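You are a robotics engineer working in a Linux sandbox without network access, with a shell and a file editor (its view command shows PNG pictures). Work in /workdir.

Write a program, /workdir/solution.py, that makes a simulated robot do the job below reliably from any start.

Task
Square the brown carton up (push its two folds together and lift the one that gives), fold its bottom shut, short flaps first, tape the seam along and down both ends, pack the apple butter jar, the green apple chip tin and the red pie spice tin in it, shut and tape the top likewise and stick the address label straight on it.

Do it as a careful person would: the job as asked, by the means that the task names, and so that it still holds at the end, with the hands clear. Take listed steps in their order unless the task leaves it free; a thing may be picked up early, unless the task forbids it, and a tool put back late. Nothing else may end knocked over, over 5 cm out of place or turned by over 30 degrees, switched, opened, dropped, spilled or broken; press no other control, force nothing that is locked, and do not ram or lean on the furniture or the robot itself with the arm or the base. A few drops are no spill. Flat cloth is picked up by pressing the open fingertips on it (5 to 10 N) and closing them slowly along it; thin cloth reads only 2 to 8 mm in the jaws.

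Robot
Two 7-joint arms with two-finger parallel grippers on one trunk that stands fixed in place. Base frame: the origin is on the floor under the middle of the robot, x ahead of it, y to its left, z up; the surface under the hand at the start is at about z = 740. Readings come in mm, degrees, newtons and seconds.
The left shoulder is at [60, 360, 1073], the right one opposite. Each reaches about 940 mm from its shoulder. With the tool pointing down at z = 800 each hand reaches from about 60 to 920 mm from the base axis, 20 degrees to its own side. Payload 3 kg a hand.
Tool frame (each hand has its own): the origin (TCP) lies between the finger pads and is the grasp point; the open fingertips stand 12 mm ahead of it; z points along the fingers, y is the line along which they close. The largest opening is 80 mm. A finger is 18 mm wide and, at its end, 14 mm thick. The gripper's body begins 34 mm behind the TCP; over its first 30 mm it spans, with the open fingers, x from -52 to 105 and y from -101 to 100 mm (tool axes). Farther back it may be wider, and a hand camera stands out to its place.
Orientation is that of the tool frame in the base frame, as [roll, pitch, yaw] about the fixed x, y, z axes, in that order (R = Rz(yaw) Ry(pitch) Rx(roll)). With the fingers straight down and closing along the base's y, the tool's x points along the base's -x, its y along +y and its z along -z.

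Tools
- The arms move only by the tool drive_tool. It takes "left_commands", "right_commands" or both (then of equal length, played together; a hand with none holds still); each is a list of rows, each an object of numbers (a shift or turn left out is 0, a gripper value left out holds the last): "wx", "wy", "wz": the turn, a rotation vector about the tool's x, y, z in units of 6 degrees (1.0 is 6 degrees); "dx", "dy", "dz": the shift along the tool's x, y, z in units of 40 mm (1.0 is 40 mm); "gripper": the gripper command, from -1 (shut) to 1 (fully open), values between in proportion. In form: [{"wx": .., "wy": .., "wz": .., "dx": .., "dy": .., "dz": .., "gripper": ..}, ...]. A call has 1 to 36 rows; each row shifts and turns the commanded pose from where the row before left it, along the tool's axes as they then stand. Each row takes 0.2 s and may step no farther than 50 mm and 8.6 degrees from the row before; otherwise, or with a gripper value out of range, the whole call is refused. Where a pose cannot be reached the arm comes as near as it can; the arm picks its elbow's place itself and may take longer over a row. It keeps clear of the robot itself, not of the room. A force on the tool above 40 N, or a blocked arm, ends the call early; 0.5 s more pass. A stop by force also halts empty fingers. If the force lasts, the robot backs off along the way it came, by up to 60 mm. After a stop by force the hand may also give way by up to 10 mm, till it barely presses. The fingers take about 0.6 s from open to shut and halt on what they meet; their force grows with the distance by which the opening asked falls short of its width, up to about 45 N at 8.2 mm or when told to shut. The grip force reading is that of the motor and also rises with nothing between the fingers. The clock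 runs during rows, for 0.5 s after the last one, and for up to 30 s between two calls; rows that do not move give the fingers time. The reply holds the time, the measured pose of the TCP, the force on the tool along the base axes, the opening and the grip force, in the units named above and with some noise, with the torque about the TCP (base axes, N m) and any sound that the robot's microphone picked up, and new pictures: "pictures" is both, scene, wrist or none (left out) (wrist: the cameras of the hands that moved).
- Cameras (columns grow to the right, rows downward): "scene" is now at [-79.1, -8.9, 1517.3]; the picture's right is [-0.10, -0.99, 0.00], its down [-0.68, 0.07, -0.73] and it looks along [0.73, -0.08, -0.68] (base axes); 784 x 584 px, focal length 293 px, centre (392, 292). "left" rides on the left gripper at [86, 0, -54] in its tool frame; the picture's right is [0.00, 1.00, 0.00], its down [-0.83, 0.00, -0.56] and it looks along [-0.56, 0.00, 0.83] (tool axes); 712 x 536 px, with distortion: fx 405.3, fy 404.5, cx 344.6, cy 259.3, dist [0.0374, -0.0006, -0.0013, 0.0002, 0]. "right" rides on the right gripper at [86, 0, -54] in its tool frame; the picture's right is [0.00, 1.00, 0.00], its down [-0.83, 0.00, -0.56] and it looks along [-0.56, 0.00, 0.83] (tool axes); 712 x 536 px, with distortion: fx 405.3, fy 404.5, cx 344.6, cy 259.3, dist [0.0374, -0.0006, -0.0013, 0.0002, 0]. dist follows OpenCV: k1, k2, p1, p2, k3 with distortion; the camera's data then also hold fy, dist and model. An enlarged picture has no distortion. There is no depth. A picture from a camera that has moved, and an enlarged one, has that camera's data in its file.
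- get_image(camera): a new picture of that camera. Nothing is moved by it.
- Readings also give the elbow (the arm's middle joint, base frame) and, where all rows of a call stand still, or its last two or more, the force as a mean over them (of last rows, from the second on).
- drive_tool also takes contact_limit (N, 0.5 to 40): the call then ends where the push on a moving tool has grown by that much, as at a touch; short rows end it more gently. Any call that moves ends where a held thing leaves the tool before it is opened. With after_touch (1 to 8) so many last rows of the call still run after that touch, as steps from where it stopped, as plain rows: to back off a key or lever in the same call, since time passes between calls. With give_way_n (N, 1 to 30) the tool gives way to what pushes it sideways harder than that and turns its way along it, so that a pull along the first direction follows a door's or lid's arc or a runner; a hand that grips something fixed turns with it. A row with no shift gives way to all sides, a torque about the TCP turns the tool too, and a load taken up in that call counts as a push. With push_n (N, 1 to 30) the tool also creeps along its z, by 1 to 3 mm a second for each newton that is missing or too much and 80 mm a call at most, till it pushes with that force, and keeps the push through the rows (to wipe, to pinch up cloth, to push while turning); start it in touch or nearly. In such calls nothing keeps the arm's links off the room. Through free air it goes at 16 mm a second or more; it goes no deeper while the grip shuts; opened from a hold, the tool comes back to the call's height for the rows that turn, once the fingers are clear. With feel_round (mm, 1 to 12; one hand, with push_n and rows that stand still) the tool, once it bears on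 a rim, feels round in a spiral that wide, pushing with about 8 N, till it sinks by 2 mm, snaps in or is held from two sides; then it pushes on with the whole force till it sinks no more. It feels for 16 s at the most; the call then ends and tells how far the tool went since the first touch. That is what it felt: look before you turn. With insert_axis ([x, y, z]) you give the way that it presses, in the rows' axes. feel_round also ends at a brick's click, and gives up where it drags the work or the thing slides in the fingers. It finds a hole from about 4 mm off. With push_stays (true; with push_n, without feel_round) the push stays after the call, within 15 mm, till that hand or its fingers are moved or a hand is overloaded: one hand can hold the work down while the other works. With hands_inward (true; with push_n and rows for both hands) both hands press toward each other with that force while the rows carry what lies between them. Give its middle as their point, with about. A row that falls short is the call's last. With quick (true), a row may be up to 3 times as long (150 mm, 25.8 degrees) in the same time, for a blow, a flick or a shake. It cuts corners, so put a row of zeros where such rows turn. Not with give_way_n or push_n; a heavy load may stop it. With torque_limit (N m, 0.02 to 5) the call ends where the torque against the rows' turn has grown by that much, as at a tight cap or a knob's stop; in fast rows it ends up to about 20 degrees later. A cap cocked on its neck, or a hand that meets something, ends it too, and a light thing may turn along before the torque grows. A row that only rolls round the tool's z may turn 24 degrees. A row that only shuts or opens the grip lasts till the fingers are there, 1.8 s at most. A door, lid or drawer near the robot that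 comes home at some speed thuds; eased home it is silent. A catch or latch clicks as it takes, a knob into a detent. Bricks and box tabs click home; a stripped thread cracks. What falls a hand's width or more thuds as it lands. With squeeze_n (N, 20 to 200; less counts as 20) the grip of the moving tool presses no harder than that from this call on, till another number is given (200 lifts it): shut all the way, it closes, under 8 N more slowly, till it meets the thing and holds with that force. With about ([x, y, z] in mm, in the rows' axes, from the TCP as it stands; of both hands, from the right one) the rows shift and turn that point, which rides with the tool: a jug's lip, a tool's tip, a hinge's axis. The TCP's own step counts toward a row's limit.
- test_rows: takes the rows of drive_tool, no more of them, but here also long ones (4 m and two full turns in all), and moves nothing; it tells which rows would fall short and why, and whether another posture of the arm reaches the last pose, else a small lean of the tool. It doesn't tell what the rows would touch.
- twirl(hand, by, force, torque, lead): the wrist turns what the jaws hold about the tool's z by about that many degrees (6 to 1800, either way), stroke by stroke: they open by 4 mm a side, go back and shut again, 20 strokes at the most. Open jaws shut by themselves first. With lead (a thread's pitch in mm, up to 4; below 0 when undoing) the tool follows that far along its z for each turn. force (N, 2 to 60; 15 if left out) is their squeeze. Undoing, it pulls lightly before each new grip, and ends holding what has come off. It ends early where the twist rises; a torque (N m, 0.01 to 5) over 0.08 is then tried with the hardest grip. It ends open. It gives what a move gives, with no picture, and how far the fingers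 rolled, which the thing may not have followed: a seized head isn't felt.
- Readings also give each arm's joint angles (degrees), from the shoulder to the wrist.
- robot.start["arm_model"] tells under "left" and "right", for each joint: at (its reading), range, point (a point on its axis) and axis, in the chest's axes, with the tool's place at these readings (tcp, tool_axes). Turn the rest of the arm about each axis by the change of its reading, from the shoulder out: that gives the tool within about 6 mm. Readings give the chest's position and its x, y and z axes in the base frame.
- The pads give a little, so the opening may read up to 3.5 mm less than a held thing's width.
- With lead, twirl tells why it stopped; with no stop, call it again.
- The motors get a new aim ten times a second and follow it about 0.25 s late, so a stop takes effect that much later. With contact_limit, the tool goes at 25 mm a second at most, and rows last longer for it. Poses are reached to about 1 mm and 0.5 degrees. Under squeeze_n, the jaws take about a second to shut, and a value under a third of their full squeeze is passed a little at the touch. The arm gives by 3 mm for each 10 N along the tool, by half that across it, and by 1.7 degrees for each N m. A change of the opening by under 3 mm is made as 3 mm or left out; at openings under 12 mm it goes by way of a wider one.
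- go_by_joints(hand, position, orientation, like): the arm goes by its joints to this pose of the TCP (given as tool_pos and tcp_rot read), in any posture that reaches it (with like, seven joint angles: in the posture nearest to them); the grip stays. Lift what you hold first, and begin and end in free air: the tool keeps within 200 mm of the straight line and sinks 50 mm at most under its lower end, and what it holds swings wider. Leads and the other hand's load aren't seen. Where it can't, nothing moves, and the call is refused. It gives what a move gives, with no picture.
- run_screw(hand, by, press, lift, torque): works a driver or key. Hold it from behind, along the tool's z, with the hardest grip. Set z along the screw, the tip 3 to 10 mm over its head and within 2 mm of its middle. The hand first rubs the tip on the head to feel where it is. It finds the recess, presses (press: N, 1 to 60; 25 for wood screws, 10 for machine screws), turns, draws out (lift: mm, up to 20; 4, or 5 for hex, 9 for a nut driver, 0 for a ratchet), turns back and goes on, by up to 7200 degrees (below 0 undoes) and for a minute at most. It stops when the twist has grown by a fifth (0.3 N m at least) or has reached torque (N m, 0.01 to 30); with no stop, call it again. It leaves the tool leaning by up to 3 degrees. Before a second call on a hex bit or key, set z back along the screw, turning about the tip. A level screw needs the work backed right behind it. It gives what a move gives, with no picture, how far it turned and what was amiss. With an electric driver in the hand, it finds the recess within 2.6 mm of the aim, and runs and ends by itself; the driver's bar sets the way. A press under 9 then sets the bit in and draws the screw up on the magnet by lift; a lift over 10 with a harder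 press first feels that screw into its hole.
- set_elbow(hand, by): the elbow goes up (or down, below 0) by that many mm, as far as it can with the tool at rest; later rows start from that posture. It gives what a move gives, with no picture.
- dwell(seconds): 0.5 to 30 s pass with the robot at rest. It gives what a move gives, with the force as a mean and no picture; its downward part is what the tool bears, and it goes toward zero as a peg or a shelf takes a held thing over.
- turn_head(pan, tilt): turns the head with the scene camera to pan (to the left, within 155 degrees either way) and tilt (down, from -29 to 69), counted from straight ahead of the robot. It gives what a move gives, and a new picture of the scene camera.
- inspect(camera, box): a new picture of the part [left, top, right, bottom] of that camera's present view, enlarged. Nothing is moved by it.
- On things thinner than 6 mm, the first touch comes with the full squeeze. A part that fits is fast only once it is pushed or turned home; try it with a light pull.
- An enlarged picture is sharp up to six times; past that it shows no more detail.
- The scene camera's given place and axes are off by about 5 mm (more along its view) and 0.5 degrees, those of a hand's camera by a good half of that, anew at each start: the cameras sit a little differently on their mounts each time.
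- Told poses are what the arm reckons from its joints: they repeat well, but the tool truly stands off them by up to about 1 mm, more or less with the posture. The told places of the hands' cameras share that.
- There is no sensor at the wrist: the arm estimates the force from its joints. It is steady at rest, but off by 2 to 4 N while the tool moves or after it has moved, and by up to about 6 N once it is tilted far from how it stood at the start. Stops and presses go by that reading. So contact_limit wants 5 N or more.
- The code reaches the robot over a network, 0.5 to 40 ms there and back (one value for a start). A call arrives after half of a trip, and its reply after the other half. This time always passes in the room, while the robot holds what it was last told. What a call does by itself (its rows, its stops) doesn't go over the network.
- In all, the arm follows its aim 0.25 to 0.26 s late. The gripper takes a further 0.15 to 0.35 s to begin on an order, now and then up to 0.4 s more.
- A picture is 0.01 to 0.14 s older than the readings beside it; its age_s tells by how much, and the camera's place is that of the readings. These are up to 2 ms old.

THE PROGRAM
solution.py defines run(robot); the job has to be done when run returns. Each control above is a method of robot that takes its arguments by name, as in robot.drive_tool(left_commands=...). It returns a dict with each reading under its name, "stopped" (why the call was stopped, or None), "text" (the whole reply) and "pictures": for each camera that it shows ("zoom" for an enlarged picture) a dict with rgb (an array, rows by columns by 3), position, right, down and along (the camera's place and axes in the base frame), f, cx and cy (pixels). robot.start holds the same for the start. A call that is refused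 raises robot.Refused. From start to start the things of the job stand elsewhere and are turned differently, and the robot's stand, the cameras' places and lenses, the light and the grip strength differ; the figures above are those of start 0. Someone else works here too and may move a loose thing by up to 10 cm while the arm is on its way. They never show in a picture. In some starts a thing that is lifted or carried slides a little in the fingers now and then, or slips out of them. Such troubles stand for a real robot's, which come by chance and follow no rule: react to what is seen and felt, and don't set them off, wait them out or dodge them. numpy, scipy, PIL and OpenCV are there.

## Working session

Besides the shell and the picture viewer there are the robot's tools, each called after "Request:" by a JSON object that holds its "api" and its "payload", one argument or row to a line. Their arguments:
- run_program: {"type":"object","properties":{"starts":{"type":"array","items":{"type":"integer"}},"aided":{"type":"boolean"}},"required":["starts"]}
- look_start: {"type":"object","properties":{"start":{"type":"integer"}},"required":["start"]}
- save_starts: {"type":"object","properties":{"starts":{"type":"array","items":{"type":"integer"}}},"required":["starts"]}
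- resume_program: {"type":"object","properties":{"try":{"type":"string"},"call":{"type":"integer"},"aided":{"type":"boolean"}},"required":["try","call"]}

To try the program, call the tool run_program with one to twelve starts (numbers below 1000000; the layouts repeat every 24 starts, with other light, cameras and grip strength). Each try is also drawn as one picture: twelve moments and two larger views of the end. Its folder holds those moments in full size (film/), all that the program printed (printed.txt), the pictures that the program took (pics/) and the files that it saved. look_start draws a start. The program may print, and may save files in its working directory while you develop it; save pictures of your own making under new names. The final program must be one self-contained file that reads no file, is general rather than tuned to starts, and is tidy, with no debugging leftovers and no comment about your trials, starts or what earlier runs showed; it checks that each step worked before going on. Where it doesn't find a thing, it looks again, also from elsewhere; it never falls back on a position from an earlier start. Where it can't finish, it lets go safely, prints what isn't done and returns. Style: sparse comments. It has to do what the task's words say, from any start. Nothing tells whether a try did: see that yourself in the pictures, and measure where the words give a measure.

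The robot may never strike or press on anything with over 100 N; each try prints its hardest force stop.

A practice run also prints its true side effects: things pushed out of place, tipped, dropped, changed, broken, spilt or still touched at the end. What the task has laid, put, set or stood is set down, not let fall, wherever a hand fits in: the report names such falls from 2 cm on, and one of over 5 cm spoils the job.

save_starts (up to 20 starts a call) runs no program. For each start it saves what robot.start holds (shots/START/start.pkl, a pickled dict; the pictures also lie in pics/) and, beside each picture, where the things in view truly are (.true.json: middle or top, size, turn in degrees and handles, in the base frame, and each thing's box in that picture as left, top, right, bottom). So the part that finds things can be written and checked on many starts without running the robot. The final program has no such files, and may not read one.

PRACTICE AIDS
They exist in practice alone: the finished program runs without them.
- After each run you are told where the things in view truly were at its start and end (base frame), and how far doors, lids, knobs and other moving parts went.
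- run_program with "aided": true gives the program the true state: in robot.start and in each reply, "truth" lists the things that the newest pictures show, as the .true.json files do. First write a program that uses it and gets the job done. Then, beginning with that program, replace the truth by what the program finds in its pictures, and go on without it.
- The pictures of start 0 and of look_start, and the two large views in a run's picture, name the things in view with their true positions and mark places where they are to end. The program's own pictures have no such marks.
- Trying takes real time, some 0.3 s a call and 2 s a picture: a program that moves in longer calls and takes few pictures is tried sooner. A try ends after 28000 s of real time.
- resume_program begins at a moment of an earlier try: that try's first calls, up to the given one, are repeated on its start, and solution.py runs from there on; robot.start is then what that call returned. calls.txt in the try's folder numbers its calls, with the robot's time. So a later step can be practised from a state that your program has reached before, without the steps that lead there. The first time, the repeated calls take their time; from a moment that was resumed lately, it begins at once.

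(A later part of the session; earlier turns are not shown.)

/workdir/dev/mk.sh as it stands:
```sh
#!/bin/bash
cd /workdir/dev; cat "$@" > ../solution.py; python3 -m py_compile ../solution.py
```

```bash
cd /workdir; ls; ls src dev runs | head -120; cat mk.sh; wc -l src/*.py dev/*.py
```

```text
__pycache__
aik.py
dev
kin.py
lib.py
mk.sh
mont.py
pics
runs
shots
solution.py
src
start0
t1.py
t2.py
t3.py
t4.py
t5.py
t6.py
t7.py
t8.py
tools.py
v
dev:
base.py
dbg.py
e1.py
e2.py
e3.py
e4.py
mk.sh
r.py
r_full.py
s1.py
s2.py
s3.py
s4.py
survey.py
x1.py

runs:
003_start2
004_start3
005_start3
006_start22
007_start22
008_start22
009_start22
010_start22
011_start22
012_start22
013_start3
014_start3
015_start3
016_start3
017_start3
018_start3
019_start3
020_start3
021_start3
022_start3
023_start3
024_start3
025_start3
026_start3
027_start3
028_start3
029_start3
030_start3
031_start3
032_start3
033_start3
034_start3
035_start3
036_start0
036_start1
036_start2
036_start4
036_start5
036_start9
037_start3
038_start3
039_start3

src:
a_math.py
b_things.py
c_eyes.py
d_arms.py
e_sight.py
#!/bin/sh
# mk.sh [extra dev files] : builds solution.py from src/ (plus dev files)
cd /workdir; cat src/[a-y]_*.py > solution.py
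if [ $# -eq 0 ]; then cat src/z_run.py >> solution.py; else for f in "$@"; do cat $f >> solution.py; done; fi
python3 -m py_compile solution.py
  117 src/a_math.py
   82 src/b_things.py
  271 src/c_eyes.py
  160 src/d_arms.py
   53 src/e_sight.py
  137 dev/base.py
   56 dev/dbg.py
   15 dev/e1.py
   31 dev/e2.py
   15 dev/e3.py
   25 dev/e4.py
   20 dev/r.py
   14 dev/r_full.py
   93 dev/s1.py
   72 dev/s2.py
  127 dev/s3.py
    9 dev/s4.py
   24 dev/survey.py
   13 dev/x1.py
 1334 total
```

```bash
cd /workdir; cat src/a_math.py src/b_things.py src/c_eyes.py
```

```text
"""Squares up a flat carton, tapes its bottom, packs it, tapes its top and labels it.

Lengths are in mm, angles in degrees, forces in N, all in the robot's base frame.
"""
import math
from collections import namedtuple

import cv2
import numpy as np
from scipy.spatial.transform import Rotation

X, Y, Z = np.eye(3)
HANDS = ('left', 'right')
TABLE = 740.0


class Trouble(Exception):
    """A step that did not work."""


# ---------------------------------------------------------------- geometry

def V(*values):
    return np.array(values, float)


def sin(degrees):
    return math.sin(math.radians(degrees))


def cos(degrees):
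    return math.cos(math.radians(degrees))


def wrap(degrees, period=360):
    return (degrees + period / 2) % period - period / 2


def unit(v):
    return v / np.linalg.norm(v, axis=-1, keepdims=True)


def heading(azimuth):
    return V(cos(azimuth), sin(azimuth), 0)


def azimuth_of(v):
    return math.degrees(math.atan2(v[1], v[0]))


def level(p, z=TABLE):
    return V(p[0], p[1], z)


def apart(p, q):
    return math.hypot(p[0] - q[0], p[1] - q[1])


def rot(axis, degrees):
    return Rotation.from_rotvec(unit(axis) * math.radians(degrees)).as_matrix()


def pose(p=(0, 0, 0), R=np.eye(3)):
    T = np.eye(4)
    T[:3, :3], T[:3, 3] = R, p
    return T


def inverse(T):
    return pose(-T[:3, :3].T @ T[:3, 3], T[:3, :3].T)


def carry(T, points):
    return np.asarray(points, float) @ T[:3, :3].T + T[:3, 3]


def shifted(T, d):
    return pose(T[:3, 3] + d, T[:3, :3])


def turned(T, point, axis, degrees):
    R = rot(axis, degrees)
    return pose(point + R @ (T[:3, 3] - point), R @ T[:3, :3])


def aim(z, x):
    """Tool axes with the fingers along z and the camera's side as near to x as can be."""
    z = unit(z)
    x = unit(x - (x @ z) * z)
    return np.column_stack([x, np.cross(z, x), z])


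def down(azimuth):
    return aim(-Z, heading(azimuth))


def gap(A, B):
    turn = Rotation.from_matrix(A[:3, :3].T @ B[:3, :3]).magnitude()
    return np.linalg.norm(A[:3, 3] - B[:3, 3]), math.degrees(turn)


def between(A, B, t):
    w = Rotation.from_matrix(A[:3, :3].T @ B[:3, :3]).as_rotvec()
    return pose(A[:3, 3] + t * (B[:3, 3] - A[:3, 3]), A[:3, :3] @ Rotation.from_rotvec(w * t).as_matrix())


def standing(place, z=TABLE):
    """The frame of a thing at place = (x, y, azimuth)."""
    return pose(level(place, z), rot(Z, place[2]))


def block(xs, ys, zs):
    return np.array([(x, y, z) for x in xs for y in ys for z in zs], float)


def drum(centre, radius, zs):
    return np.array([level(centre, z) + radius * heading(a) for z in zs for a in range(0, 360, 12)])


# ---------------------------------------------------------------- the things

HALF_LENGTH, HALF_WIDTH, CARD = 101.7, 71.7, 3.4
LONG_HINGE, SHORT_HINGE, FLAP = 51.0, 47.3, 70.3
LABEL_Z = TABLE + 75

# along: its place on the carton's length; tilt: how the hand leans to keep off the short flaps
Good = namedtuple('Good', 'name colour radius height lid_radius lid_height along tilt')
GOODS = (Good('apple butter jar', 'gold', 26, 66, 24.5, 13, 62, -18),
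         Good('red pie spice tin', 'red', 22, 55, 22, 22, 5, 4),
         Good('green apple chip tin', 'green', 27, 70, 27, 24, -49, 33))


def carton(corner=90, plus=(0, 0, 0, 0), minus=(0, 0, 0, 0)):
    """Walls and flaps as slabs about the carton's middle: x along the long walls, z through the tube.

    corner is the angle between the walls. plus and minus give how far the flaps at either end of z
    are folded in, for the walls at +x, +y, -x and -y.
    """
    slant = 70 * heading(corner)
    corners = [100 * X - slant, 100 * X + slant, -100 * X + slant, -100 * X - slant]
    slabs = []
    for i in range(4):
        a, b = corners[i], corners[(i + 1) % 4]
        along, half = unit(b - a), np.linalg.norm(b - a) / 2
        out = np.cross(along, Z)
        middle = (a + b) / 2 + out * CARD / 2
        hinge = LONG_HINGE if i % 2 else SHORT_HINGE
        skin = (-CARD / 2, CARD / 2)
        slabs.append(middle + block((-half, half), skin, (-hinge, hinge)) @ np.array([along, out, Z]))
        for up, folded in ((Z, plus[i]), (-Z, minus[i])):
            axes = np.array([along, cos(folded) * out + sin(folded) * up, cos(folded) * up - sin(folded) * out])
            slabs.append(middle + hinge * up + block((3 - half, half - 3), skin, (0, FLAP)) @ axes)
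    return slabs


def placed(T, solids):
    return [carry(T, solid) for solid in solids]


def lying_carton(place, corner):
    """On a long wall; place gives the tube's middle and the way from the left fold to the right one."""
    return placed(standing(place, TABLE + CARD + 70 * sin(corner)) @ pose(R=rot(X, 90)), carton(corner))


def flat_carton(place):
    return lying_carton(place, 2)


def inverted_carton(place, flaps, corner=90):
    """Standing on its open top flaps."""
    return placed(standing(place, TABLE + LONG_HINGE + FLAP), carton(corner, flaps))


def carton_on_end(place):
    """Standing on a short wall, its shut bottom ahead."""
    return placed(standing(place, TABLE + HALF_LENGTH + CARD / 2) @ pose(R=rot(Y, 90)), carton(90, (90,) * 4))


def upright_carton(place, flaps):
    return placed(standing(place, TABLE + LONG_HINGE + CARD / 2), carton(90, flaps, (90,) * 4))


def lid(good, place):
    return [drum(place, good.lid_radius, (TABLE + good.height - good.lid_height, TABLE + good.height - 0.5))]


def gun_frame(place):
    """x runs from the handle to the roller, y to the side of the roll."""
    return standing(place, TABLE + 29)


def gun_red_parts(place):
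    handle = np.vstack([block((-153.5, -27), (-24, -10), (-14, 14)), block((-149.5, -31), (-28, -6), (-14, 14)),
                        block((-149.5, -31), (-24, -10), (-18, 18))])
    return placed(gun_frame(place), [handle, drum((35, 8), 36.5, (24,))])


def label_sheet(place):
    return placed(standing(place, LABEL_Z), [block((-57, 57), (-38, 38), (0,))])


# ---------------------------------------------------------------- pictures

class Lens:
    """What is learnt about a camera: the table's colour in it and the error of its told place."""

    def __init__(self, mm, degrees):
        self.grey = V(150, 150, 150)
        self.error = np.zeros(6)
        self.doubt = V(mm, mm, mm, degrees, degrees, degrees)


class View:
    def __init__(self, picture, lens):
        self.lens, self.f, self.centre = lens, picture['f'], V(picture['cx'], picture['cy'])
        rgb = np.ascontiguousarray(picture['rgb'], np.uint8)
        if picture.get('dist') is not None:
            def matrix(fy):
                return np.array([[self.f, 0, picture['cx']], [0, fy, picture['cy']], [0, 0, 1]], float)
            rgb = cv2.undistort(rgb, matrix(picture['fy']), V(*picture['dist']), None, matrix(self.f))
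        self.rgb = cv2.GaussianBlur(rgb.astype(np.float32), (0, 0), 0.7)
        self.size = V(rgb.shape[1], rgb.shape[0])
        axes = np.column_stack([picture['right'], picture['down'], picture['along']])
        self.told = pose(picture['position'], Rotation.from_matrix(axes).as_matrix())

    def frame(self):
        error = self.lens.error
        return self.told @ pose(error[:3], Rotation.from_rotvec(error[3:], degrees=True).as_matrix())

    def project(self, points):
        p = carry(inverse(self.frame()), points)
        return self.centre + self.f * p[..., :2] / np.maximum(p[..., 2:], 1)

    def shows(self, uv, border=0):
        return ((uv >= border) & (uv <= self.size - 1 - border)).all(-1)

    def pixels_per_mm(self, point):
        return self.f / np.linalg.norm(point - self.told[:3, 3])

    def tone(self, colour):
        """How much each pixel is of that colour, from 0 to 1."""
        r, g, b = np.moveaxis(self.rgb / self.lens.grey.astype(np.float32), -1, 0)
        total = r + g + b + 0.4

        def ramp(value, low, high):
            return np.clip((value - low) / (high - low), 0, 1)

        warm = (r - b) / total
        if colour == 'card':
            return ramp(warm, 0.04, 0.15) * ramp((g - b) / total, 0.01, 0.05)
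        if colour == 'tape':
            return ramp(warm, 0.25, 0.33) * ramp(g / (r + 0.01), 0.4, 0.5) * ramp(g / (r + 0.01), 0.78, 0.72)
        if colour == 'gold':
            return ramp((np.minimum(r, g) - b) / total, 0.13, 0.21) * ramp(g / (r + 0.01), 0.66, 0.74)
        if colour == 'green':
            return ramp((g - np.maximum(r, b)) / total, 0.03, 0.15)
        if colour == 'red':
            return ramp((r - 1.6 * np.maximum(g, b)) / total, 0.03, 0.2)
        if colour == 'white':
            return ramp(np.minimum(r, np.minimum(g, b)), 0.3, 1.8)
        if colour == 'paper':
            return ramp(warm, 0.02, 0.04) * ramp(warm, 0.13, 0.11) * ramp(g, 0.85, 1.0)
        if colour == 'dim':
            return ramp(g, 0.8, 0.72) * ramp(warm, 0.13, 0.1)
        if colour == 'dark':
            return ramp(g, 0.6, 0.5) * ramp(warm, 0.0, -0.03)
        return ramp(abs(warm), 0.06, 0.04) * ramp(g, 0.72, 0.8)

    def learn_grey(self, points):
        """Takes the commonest colour at these points for the table's."""
        uv = self.project(points)
        colours = sample(self.rgb, uv[self.shows(uv, 4)][None])[0] + 1
        casts = colours / colours.sum(1, keepdims=True)
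        plain = np.linalg.norm(casts - 1 / 3, axis=1) < 0.07
        near = np.linalg.norm(casts - np.median(casts[plain], axis=0), axis=1) < 0.015
        self.lens.grey = np.median(colours[near], axis=0)


def sample(image, uv):
    uv = uv.astype(np.float32)
    return cv2.remap(image, uv[..., 0], uv[..., 1], cv2.INTER_LINEAR, borderValue=0)


class Plan:
    """A level grid of points, for seeing a picture from straight above."""

    def __init__(self, xs, ys, z, cell=2):
        self.xs, self.ys, self.cell = np.arange(*xs, cell), np.arange(*ys, cell), cell
        self.points = block(self.xs, self.ys, (z,)).reshape(len(self.xs), len(self.ys), 3)

    def tone(self, view, colour):
        return sample(view.tone(colour), view.project(self.points))

    def blobs(self, mask, least, opening=6, closing=0):
        """The points of each patch of at least that area, largest first."""
        mask = mask.astype(np.uint8)
        for operation, mm in ((cv2.MORPH_CLOSE, closing), (cv2.MORPH_OPEN, opening)):
            mask = cv2.morphologyEx(mask, operation, np.ones((int(mm / self.cell) | 1,) * 2, np.uint8))
        _, labels, stats, _ = cv2.connectedComponentsWithStats(mask, connectivity=4)
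        areas = stats[1:, cv2.CC_STAT_AREA] * self.cell ** 2
        return [self.points[labels == i + 1][:, :2] for i in np.argsort(-areas) if areas[i] >= least]


def rectangle(points):
    """Middle, azimuth of the long side, length and width of the least rectangle round the points."""
    middle, (a, b), azimuth = cv2.minAreaRect(points.astype(np.float32))
    return V(*middle), azimuth + (90 if b > a else 0), max(a, b), min(a, b)


def silhouette(view, solids):
    cover = np.zeros(view.rgb.shape[:2], np.uint8)
    for solid in solids:
        hull = cv2.convexHull(np.clip(view.project(solid), -2e3, 4e3).astype(np.float32))
        cv2.fillConvexPoly(cover, np.round(hull * 16).astype(np.int32), 1, shift=4)
    return cover


class Outline:
    """Points on the outline of convex solids, each matched to the picture's nearest falling edge."""

    def __init__(self, view, tone, solids, reach):
        self.view, corners = view, np.vstack(solids)
        self.scale = view.pixels_per_mm(corners.mean(0))
        uv = view.project(corners)
        spacing = max(3, np.ptp(uv, axis=0).sum() / 150)
        rows, first = [], 0
        for solid in solids:
            hull = first + cv2.convexHull(uv[first:first + len(solid)].astype(np.float32), returnPoints=False)[:, 0]
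            for i, j in zip(hull, np.roll(hull, -1)):
                n = min(200, int(np.linalg.norm(uv[j] - uv[i]) / spacing + 0.7))
                rows += [(i, j, (k + 0.5) / n) for k in range(n)]
            first += len(solid)
        rows = np.array(rows).reshape(-1, 3)
        self.i, self.j, self.t = rows[:, 0].astype(int), rows[:, 1].astype(int), rows[:, 2:]
        self.normal = unit(uv[self.j] - uv[self.i])[:, ::-1] * V(1, -1)
        here = self.points(corners)
        beyond = here[:, None] + V(2, 2 + 4 * self.scale)[:, None] * self.normal[:, None]
        keep = view.shows(here, 8) & ~sample(silhouette(view, solids), beyond).any(1)
        self.count = max(keep.sum(), 1)
        offsets = np.arange(-reach * self.scale - 2, reach * self.scale + 2.1, 0.5)
        profile = sample(tone, here[:, None] + offsets[:, None] * self.normal[:, None])
        fall, offsets = np.maximum(profile[:, :-6] - profile[:, 6:], 0), offsets[3:-3]
        peak = (fall * (1 - 0.4 * abs(offsets) / offsets[-1])).argmax(1)
        strength = fall[np.arange(len(fall)), peak]
        weight = np.maximum(fall - strength[:, None] / 2, 0) * (abs(offsets - offsets[peak, None]) < 3.1) + 1e-9
        self.edge = here + ((weight @ offsets) / weight.sum(1))[:, None] * self.normal
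        self.keep = keep & (strength > 0.25 * np.ptp(np.percentile(profile, (5, 95))) + 0.04) & view.shows(self.edge, 6)

    def points(self, corners):
        return self.view.project(corners[self.i] * (1 - self.t) + corners[self.j] * self.t)

    def misfit(self, corners):
        return ((self.points(corners) - self.edge) * self.normal).sum(1)[self.keep] / self.scale


def fit(shape, start, views, colour, reaches=(14, 6, 3, 2), lenses=(), doubt=30):
    """Fits the parameters of shape, and the errors of the given lenses, to its outline in the views.

    Returns the parameters and the share of the outline that matches, in the worst view.
    """
    n, tones = len(start), [view.tone(colour) for view in views]
    prior = np.concatenate([start, np.zeros(6 * len(lenses))])
    doubts = np.concatenate([np.broadcast_to(doubt, n)] + [lens.doubt for lens in lenses])
    p = np.concatenate([start] + [lens.error for lens in lenses])

    def corners(q):
        for k, lens in enumerate(lenses):
            lens.error = q[n + 6 * k:n + 6 * k + 6]
        return np.vstack(shape(q[:n]))

    def misfit(q):
        points = corners(q)
        return np.concatenate([outline.misfit(points) for outline in outlines])

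    for reach in reaches:
        outlines = [Outline(view, tone, shape(p[:n]), reach) for view, tone in zip(views, tones)]
        r = misfit(p)
        J = np.column_stack([(misfit(p + 0.05 * axis) - r) / 0.05 for axis in np.eye(len(p))])
        step = np.zeros(len(p))
        for width in np.geomspace(reach, reach / 4, 5):
            weighted = J.T * (0.4 / (1 + ((r + J @ step) / width) ** 2))
            step = np.linalg.solve(weighted @ J + np.diag(doubts ** -2.0), -weighted @ r - (p - prior) / doubts ** 2)
        p = p + step
        points = corners(p)
    return p[:n], min((abs(o.misfit(points)) < 1.2 + 0.7 / o.scale).sum() / o.count for o in outlines)


def best_fit(shape, starts, view, colour, least, **options):
    fits = [fit(shape, start, [view], colour, **options) for start in starts]
    place, share = max(fits, key=lambda f: f[1], default=(None, 0))
    return place if share >= least else None


def share_of(view, colour, points):
    return float(sample(view.tone(colour), view.project(points)[None]).mean())


# ---------------------------------------------------------------- finding things

Table = namedtuple('Table', 'front left leaflet')


def find_table(view):
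    view.learn_grey(Plan((560, 800), (-560, 480), TABLE, 8).points.reshape(-1, 3))
    plan = Plan((200, 1150), (-700, 900), TABLE, 4)
    bare, dim = plan.tone(view, 'table') > 0.5, plan.tone(view, 'dim') > 0.5
    ahead = abs(plan.ys) < 300
    under = (dim[:, ahead].sum(1) > 4 * bare[:, ahead].sum(1)) & (dim[:, ahead].mean(1) > 0.35) & (plan.xs < 640)
    front = plan.xs[under].max(initial=plan.xs[0]) + 8
    strip = bare[(plan.xs > front + 10) & (plan.xs < front + 100)].mean(0) > 0.3
    off = np.convolve(strip, np.ones(20), 'full')[19:] == 0
    left = plan.ys[np.argmax(off & (plan.ys > 350))] - 4
    behind = (plan.points[..., 0] > front + 250) & (plan.points[..., 0] < front + 620) & (abs(plan.points[..., 1]) < 450)
    sheets = plan.blobs((plan.tone(view, 'paper') > 0.5) & behind, 8000, 20, 12)
    leaflet = cv2.convexHull(sheets[0].astype(np.float32))[:, 0] if sheets else None
    return Table(front, left, leaflet)


def table_plan(table, z):
    return Plan((table.front - 70, table.front + 600), (table.left - 1320, table.left + 10), z)


def find_flat_carton(view, table):
    plan = table_plan(table, TABLE + 9)
    for blob in plan.blobs(plan.tone(view, 'card') > 0.5, 50000, 30, 10)[:2]:
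        middle, azimuth, _, _ = rectangle(blob)
        place = best_fit(flat_carton, [V(*middle, azimuth + turn) for turn in (0, 180)], view, 'card', 0.6)
        if place is not None:
            return place
    return None


def find_good(view, table, good, others=()):
    plan = table_plan(table, TABLE + good.height - 8)
    starts = [blob.mean(0) for blob in plan.blobs(plan.tone(view, good.colour) > 0.5, 900, 14)]
    starts = [p for p in starts if all(apart(p, q) > reach for q, reach in others)]
    return best_fit(lambda p: lid(good, p), starts[:5], view, good.colour, 0.6)


def find_gun(view, table):
    plan = table_plan(table, TABLE + 50)
    blobs = plan.blobs(plan.tone(view, 'red') > 0.5, 1500, 8)[:6]
    starts = []
    for hub in blobs:
        for handle in blobs:
            way = hub.mean(0) - handle.mean(0)
            if 100 < np.linalg.norm(way) < 165 and rectangle(handle)[2] > 100:
                azimuth = azimuth_of(way) + wrap(rectangle(handle)[1] - azimuth_of(way), 180)
                starts.append(V(*(hub.mean(0) - (rot(Z, azimuth) @ V(35, 8, 0))[:2]), azimuth))
    return best_fit(gun_red_parts, starts, view, 'red', 0.6)


def find_label(view, table):
    """The label's middle and the azimuth from its free end to the end that lies on the feeder."""
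    plan = table_plan(table, LABEL_Z)
    dark, white = plan.tone(view, 'dark') > 0.5, plan.tone(view, 'white')
    for feeder in plan.blobs(dark & (plan.points[..., 0] > table.front + 5), 4000, 8, 4)[:4]:
        hull = cv2.convexHull(feeder.astype(np.float32))
        if cv2.contourArea(hull) > 35000:
            continue
        near = np.linalg.norm(plan.points[..., :2] - hull[:, 0].mean(0), axis=-1) < 130
        for sheet in plan.blobs(near & (white > 0.85 * np.percentile(white[near], 95)), 4000, 10, 14)[:1]:
            middle, azimuth, _, _ = rectangle(sheet)
            place = best_fit(label_sheet, [V(*middle, azimuth)], view, 'white', 0.6, reaches=(5, 3, 2))
            if place is not None:
                ends = [share_of(view, 'dark', carry(standing(place, LABEL_Z), block((x,), range(-45, 46, 5), (0,))))
                        + share_of(view, 'dark', carry(standing(place, LABEL_Z), block((x * 0.8,), (-48, 48), (0,))))
                        for x in (-66, 66)]
                return V(*place[:2], wrap(place[2] + (0 if ends[1] > ends[0] else 180)))
    return None
```

```bash
cd /workdir; cat src/d_arms.py src/e_sight.py dev/x1.py lib.py
```

```text
# ---------------------------------------------------------------- the arms

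SHOULDER = {'left': V(60, 360, 1073), 'right': V(60, -360, 1073)}
LOWEST = V(-164, -99, -164, 6, -164, -33, -209)
HIGHEST = V(164, 99, 164, 174, 164, 179, 119)
HOME = {'left': pose((450, 450, 1050), down(180)), 'right': pose((450, -450, 1050), down(180))}
HOME_JOINTS = {'left': V(13, -25, 0, 147, 0, 58, 13), 'right': V(-13, -25, 0, 147, 0, 58, -13)}
GIVE = 0.45  # mm that the arm yields for each newton
TIP = 12  # from the TCP to the fingertips


def postures(hand, T):
    """The elbow-up joint angles that reach T, and how far each set stays from its limits."""
    def dot(a, b):
        return (a * b).sum(-1, keepdims=True)

    def angle(a, b, axis):
        return np.arctan2(dot(np.cross(a, b), axis), dot(a, b))

    q7 = np.radians(np.arange(LOWEST[6], HIGHEST[6], 3))[:, None]
    x, y, z = T[:3, :3].T
    offset = np.sin(q7) * y - np.cos(q7) * x
    wrist = T[:3, 3] - 210.4 * z - 88 * offset
    back = SHOULDER[hand] - wrist
    span, upper, fore = np.sqrt(dot(back, back)), math.hypot(316, 82.5), math.hypot(384, 82.5)
    found = []
    with np.errstate(invalid='ignore'):
        q4 = (2 * math.pi - math.atan2(316, 82.5) - math.atan2(384, 82.5)
              - np.arccos((upper ** 2 + fore ** 2 - span ** 2) / (2 * upper * fore)))
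        off_line = np.arccos((fore ** 2 + span ** 2 - upper ** 2) / (2 * fore * span)) + math.atan2(82.5, 384)
        spread = np.arccos(-np.cos(off_line) * span / np.hypot(dot(back, z), dot(back, offset)))
        for side in (1, -1):
            q6 = (np.arctan2(dot(back, offset), dot(back, z)) + side * spread + math.pi / 2) % math.tau - math.pi / 2
            forearm = np.cos(q6) * z + np.sin(q6) * offset
            inward = unit(back - dot(back, forearm) * forearm)
            upper_arm, elbow_axis = np.cos(q4) * forearm - np.sin(q4) * inward, np.cross(forearm, inward)
            lean = np.where(upper_arm[:, :1] < 0, -1, 1)
            q1 = np.arctan2(lean * upper_arm[:, 1:2], lean * upper_arm[:, :1])
            q3 = angle(np.hstack([-np.sin(q1), np.cos(q1), 0 * q1]), elbow_axis, upper_arm)
            q5 = angle(elbow_axis, np.cross(offset, z), forearm)
            found.append(np.degrees(np.hstack([q1, lean * np.arccos(upper_arm[:, 2:]), q3, q4, q5, q6, q7])))
    q = np.vstack(found)
    q = q[np.isfinite(q).all(1)]
    q = q[(abs(q[:, 1]) < 75) & (abs(q[:, 2]) < 110)]
    return q, np.minimum(np.minimum(q - LOWEST, HIGHEST - q).min(1), q[:, 3] - 30)


def leeway(hand, *poses):
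    """Degrees to the nearest joint limit at the worst of the poses, in postures like the usual one."""
    def best(q, margin):
        return margin[(abs(q[:, 2]) < 45) & (abs(q[:, 4]) < 100)].max(initial=-1)
    return min(best(*postures(hand, T)) for T in poses)


class Arms:
    def __init__(self, robot):
        self.robot, self.last = robot, robot.start
        self.aimed = {hand: self.pose(hand) for hand in HANDS}

    def pose(self, hand):
        turn = Rotation.from_euler('xyz', self.last[hand + '_tcp_rot'], degrees=True)
        return pose(self.last[hand + '_tool_pos'], turn.as_matrix())

    def force(self, hand):
        return V(*self.last[hand + '_force'])

    def opening(self, hand):
        return self.last[hand + '_opening']

    def joints(self, hand):
        return V(*self.last[hand + '_joint angles'])

    def call(self, name, **arguments):
        self.last = getattr(self.robot, name)(**arguments)
        return self.last

    def sync(self, *hands):
        for hand in hands or HANDS:
            self.aimed[hand] = self.pose(hand)

    def rows(self, ways, step, turn):
        """Rows of equal number that take each hand through its poses."""
        rows, now = {hand: [] for hand in ways}, dict(self.aimed)
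        for leg in range(max(map(len, ways.values()))):
            goal = {hand: way[leg] if leg < len(way) else now[hand] for hand, way in ways.items()}
            gaps = [gap(now[hand], goal[hand]) for hand in ways]
            n = max(1, math.ceil(max(max(mm / step, degrees / turn) for mm, degrees in gaps) - 1e-6))
            for hand in ways:
                path = [between(now[hand], goal[hand], k / n) for k in range(n + 1)]
                for A, B in zip(path, path[1:]):
                    D = inverse(A) @ B
                    values = [*D[:3, 3] / 40, *Rotation.from_matrix(D[:3, :3]).as_rotvec(degrees=True) / 6]
                    rows[hand].append(dict(zip(('dx', 'dy', 'dz', 'wx', 'wy', 'wz'), map(float, values))))
            now.update(goal)
        return rows, now

    def move(self, left=None, right=None, step=40, turn=8, jaws=None, wait=0, **options):
        """Takes one or both hands through poses, at most step mm and turn degrees in a row.

        Returns whether a contact_limit ended the move; any other stop is trouble.
        """
        jaws = jaws or {}
        ways = {hand: [] for hand in jaws}
        for hand, way in zip(HANDS, (left, right)):
            if way is not None:
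                ways[hand] = [way] if isinstance(way, np.ndarray) else list(way)
        rows, goal = self.rows(ways, step, turn)
        for hand in ways:
            rows[hand] += [{'dx': 0.0} for _ in range(max(wait, 0 if rows[hand] else 1))]
            if hand in jaws:
                rows[hand][0]['gripper'] = float(np.clip(jaws[hand] / 40 - 1, -1, 1))
        for first in range(0, len(rows[hand]), 36):
            reply = self.call('drive_tool', **{h + '_commands': rows[h][first:first + 36] for h in ways}, **options)
            short = 'out of reach' in reply['text']
            if reply['stopped'] or short:
                self.sync(*ways)
                if short or 'contact_limit' not in options:
                    raise Trouble(reply['stopped'] or 'a pose was out of reach')
                return True
        for hand in ways:
            along = goal[hand][:3, 2]
            crept = (self.pose(hand) - goal[hand])[:3, 3] @ along + GIVE * options.get('push_n', 0)
            self.aimed[hand] = shifted(goal[hand], crept * along) if 'push_n' in options else goal[hand]
        return False

    def go(self, hand, way, jaws=None, **options):
        return self.move(**{hand: way}, jaws=None if jaws is None else {hand: jaws}, **options)

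    def grip(self, hand, opening, wait=2):
        self.move(jaws={hand: opening}, wait=wait)
        return self.opening(hand)

    def swing(self, hand, T, like):
        """Goes through free air to T, into the posture nearest to those joint angles."""
        orientation = Rotation.from_matrix(T[:3, :3]).as_euler('xyz', degrees=True)
        reply = self.call('go_by_joints', hand=hand, position=T[:3, 3].tolist(), orientation=orientation.tolist(),
                          like=[float(q) for q in like])
        self.sync(hand)
        if reply['stopped']:
            raise Trouble(reply['stopped'])

    def home(self, *hands):
        """Rises clear of the work and goes to the side, where the head camera sees past the arm."""
        hands = hands or HANDS
        ways = {}
        for hand in hands:
            T = self.aimed[hand]
            if apart(T[:3, 3], HOME[hand][:3, 3]) > 20 and T[2, 3] < 1010:
                ways[hand] = [pose(level(T[:3, 3], 1020), T[:3, :3])]
        plain = [hand for hand in hands if abs(self.joints(hand)[4]) < 75]
        for hand in plain:
            ways[hand] = ways.get(hand, []) + [HOME[hand]]
        if ways:
            self.move(**ways, wait=1)
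        for hand in hands:
            if hand not in plain or abs(self.joints(hand) - HOME_JOINTS[hand]).max() > 30:
                self.swing(hand, HOME[hand], HOME_JOINTS[hand])
        self.sync(*hands)


# ---------------------------------------------------------------- looking

def camera_over(point, height, back, azimuth=180):
    """A hand pose whose camera is that far above the table and looks at the point from that azimuth."""
    return pose(level(point, TABLE + height - 54) + (back - 86) * heading(azimuth), down(azimuth))


class Eyes:
    def __init__(self, arms):
        self.arms = arms
        self.lenses = {'scene': Lens(6, 0.6), 'left': Lens(3, 0.35), 'right': Lens(3, 0.35)}
        self.wide = self.table = None

    def look(self, camera):
        return View(self.arms.robot.get_image(camera=camera)['pictures'][camera], self.lenses[camera])

    def zoom(self, points):
        """An enlarged picture from the head that takes in these points."""
        uv = self.wide.project(points)
        size = self.wide.size
        half = size * np.clip((np.ptp(uv, axis=0) / size).max(), 1 / 6, 1) / 2
        middle = np.clip((uv.min(0) + uv.max(0)) / 2, half, size - half)
        reply = self.arms.robot.inspect(camera='scene', box=[*(middle - half).tolist(), *(middle + half).tolist()])
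        return View(reply['pictures']['zoom'], self.lenses['scene'])

    def zoom_at(self, point, radius, height=0):
        return self.zoom(level(point) + block((-radius, radius), (-radius, radius), (0, height)))

    def zoom_across(self, right, left):
        return self.zoom(block((self.table.front - 20, self.table.front + 560), (right, left), (TABLE,)))

    def survey(self):
        """Finds the table and the flat carton, and uses the carton to true up all three cameras."""
        arms = self.arms
        for pan, tilt in ((0, 45), (0, 52), (8, 40)):
            self.wide = View(arms.call('turn_head', pan=pan, tilt=tilt)['pictures']['scene'], self.lenses['scene'])
            self.table = find_table(self.wide)
            place = find_flat_carton(self.wide, self.table)
            if place is not None:
                break
        else:
            raise Trouble('the flat carton is not to be seen')
        views = [self.zoom_at(place, 210)]
        for hand, side in (('left', 105), ('right', 255)):
            for azimuth in (180, side):
                arms.go(hand, camera_over(place, 360, 200, azimuth), wait=2)
                views.append(self.look(hand))
            around = Plan((self.table.front + 10, place[0] + 200), (place[1] - 350, place[1] + 350), TABLE, 8).points
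            views[-2].learn_grey(around.reshape(-1, 3))
            arms.home(hand)
        return views

def run(robot):
    arms = Arms(robot); eyes = Eyes(arms)
    arms.home(); print(arms.joints('left'), arms.joints('right'))
    eyes.survey(); tb = eyes.table
    l, r = eyes.zoom_across(-150, tb.left), eyes.zoom_across(tb.left - 1300, 0)
    g, lab = find_gun(r, tb), find_label(r, tb)
    gs = [find_good(l, tb, gd, [] if g is None else [(g, 170)]) for gd in GOODS]
    print(tb.front, tb.left, g, lab, gs)
    if g is not None and lab is not None and gs[2] is not None:
        arms.move(camera_over(gs[2], 210, 110), camera_over(level(g) - 40 * heading(g[2]), 260, 130, g[2] + 180), wait=2)
        eyes.look('left'); eyes.look('right')
        arms.go('right', camera_over(lab, 270, 110, lab[2] + 180), wait=2); eyes.look('right')
import glob, json, os, sys, time, pickle
for f in sorted(glob.glob('/workdir/src/[a-y]_*.py')): exec(compile(open(f).read(), f, 'exec'))
import tools
np.set_printoptions(precision=1, suppress=True, linewidth=200)
def draw(view, solids, img=None, col=(0,255,255)):
    img = np.clip(view.rgb,0,255).astype(np.uint8) if img is None else img
    for s in solids:
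        h = cv2.convexHull(view.project(s).astype(np.float32))
        cv2.polylines(img, [np.round(h*16).astype(np.int32)], True, col, 1, cv2.LINE_AA, 4)
    return img
def show(view, colour, solids, reach=4, k=2, tone=False):
    t=view.tone(colour); o=Outline(view,t,solids,reach); uv=o.points(np.vstack(solids))
    img=(np.dstack([t]*3)*200 if tone else np.clip(view.rgb,0,255)).astype(np.uint8)
    img=cv2.resize(img,None,fx=k,fy=k,interpolation=cv2.INTER_LINEAR)
    for a,b,keep in zip(uv,o.edge,o.keep):
        if keep:
            cv2.circle(img,tuple(((a+.5)*k).astype(int)),1,(0,255,255),-1); cv2.circle(img,tuple(((b+.5)*k).astype(int)),1,(255,0,0),-1)
    lo=np.maximum(uv.min(0)-25,0).astype(int)*k; hi=(uv.max(0)+25).astype(int)*k
    return img[lo[1]:hi[1],lo[0]:hi[0]]
def sheet(ims,cols,w,name='v/a.png'):
    ims=[cv2.resize(a,(w,int(a.shape[0]*w/a.shape[1])),interpolation=cv2.INTER_AREA) for a in ims]
    rows=[]
    for i in range(0,len(ims),cols):
        r=ims[i:i+cols]; h=max(a.shape[0] for a in r); row=np.zeros((h,w*cols,3),np.uint8)
        for j,a in enumerate(r): row[:a.shape[0],j*w:(j+1)*w]=a
        rows.append(row)
    tools.save('/workdir/'+name,np.vstack(rows))
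```

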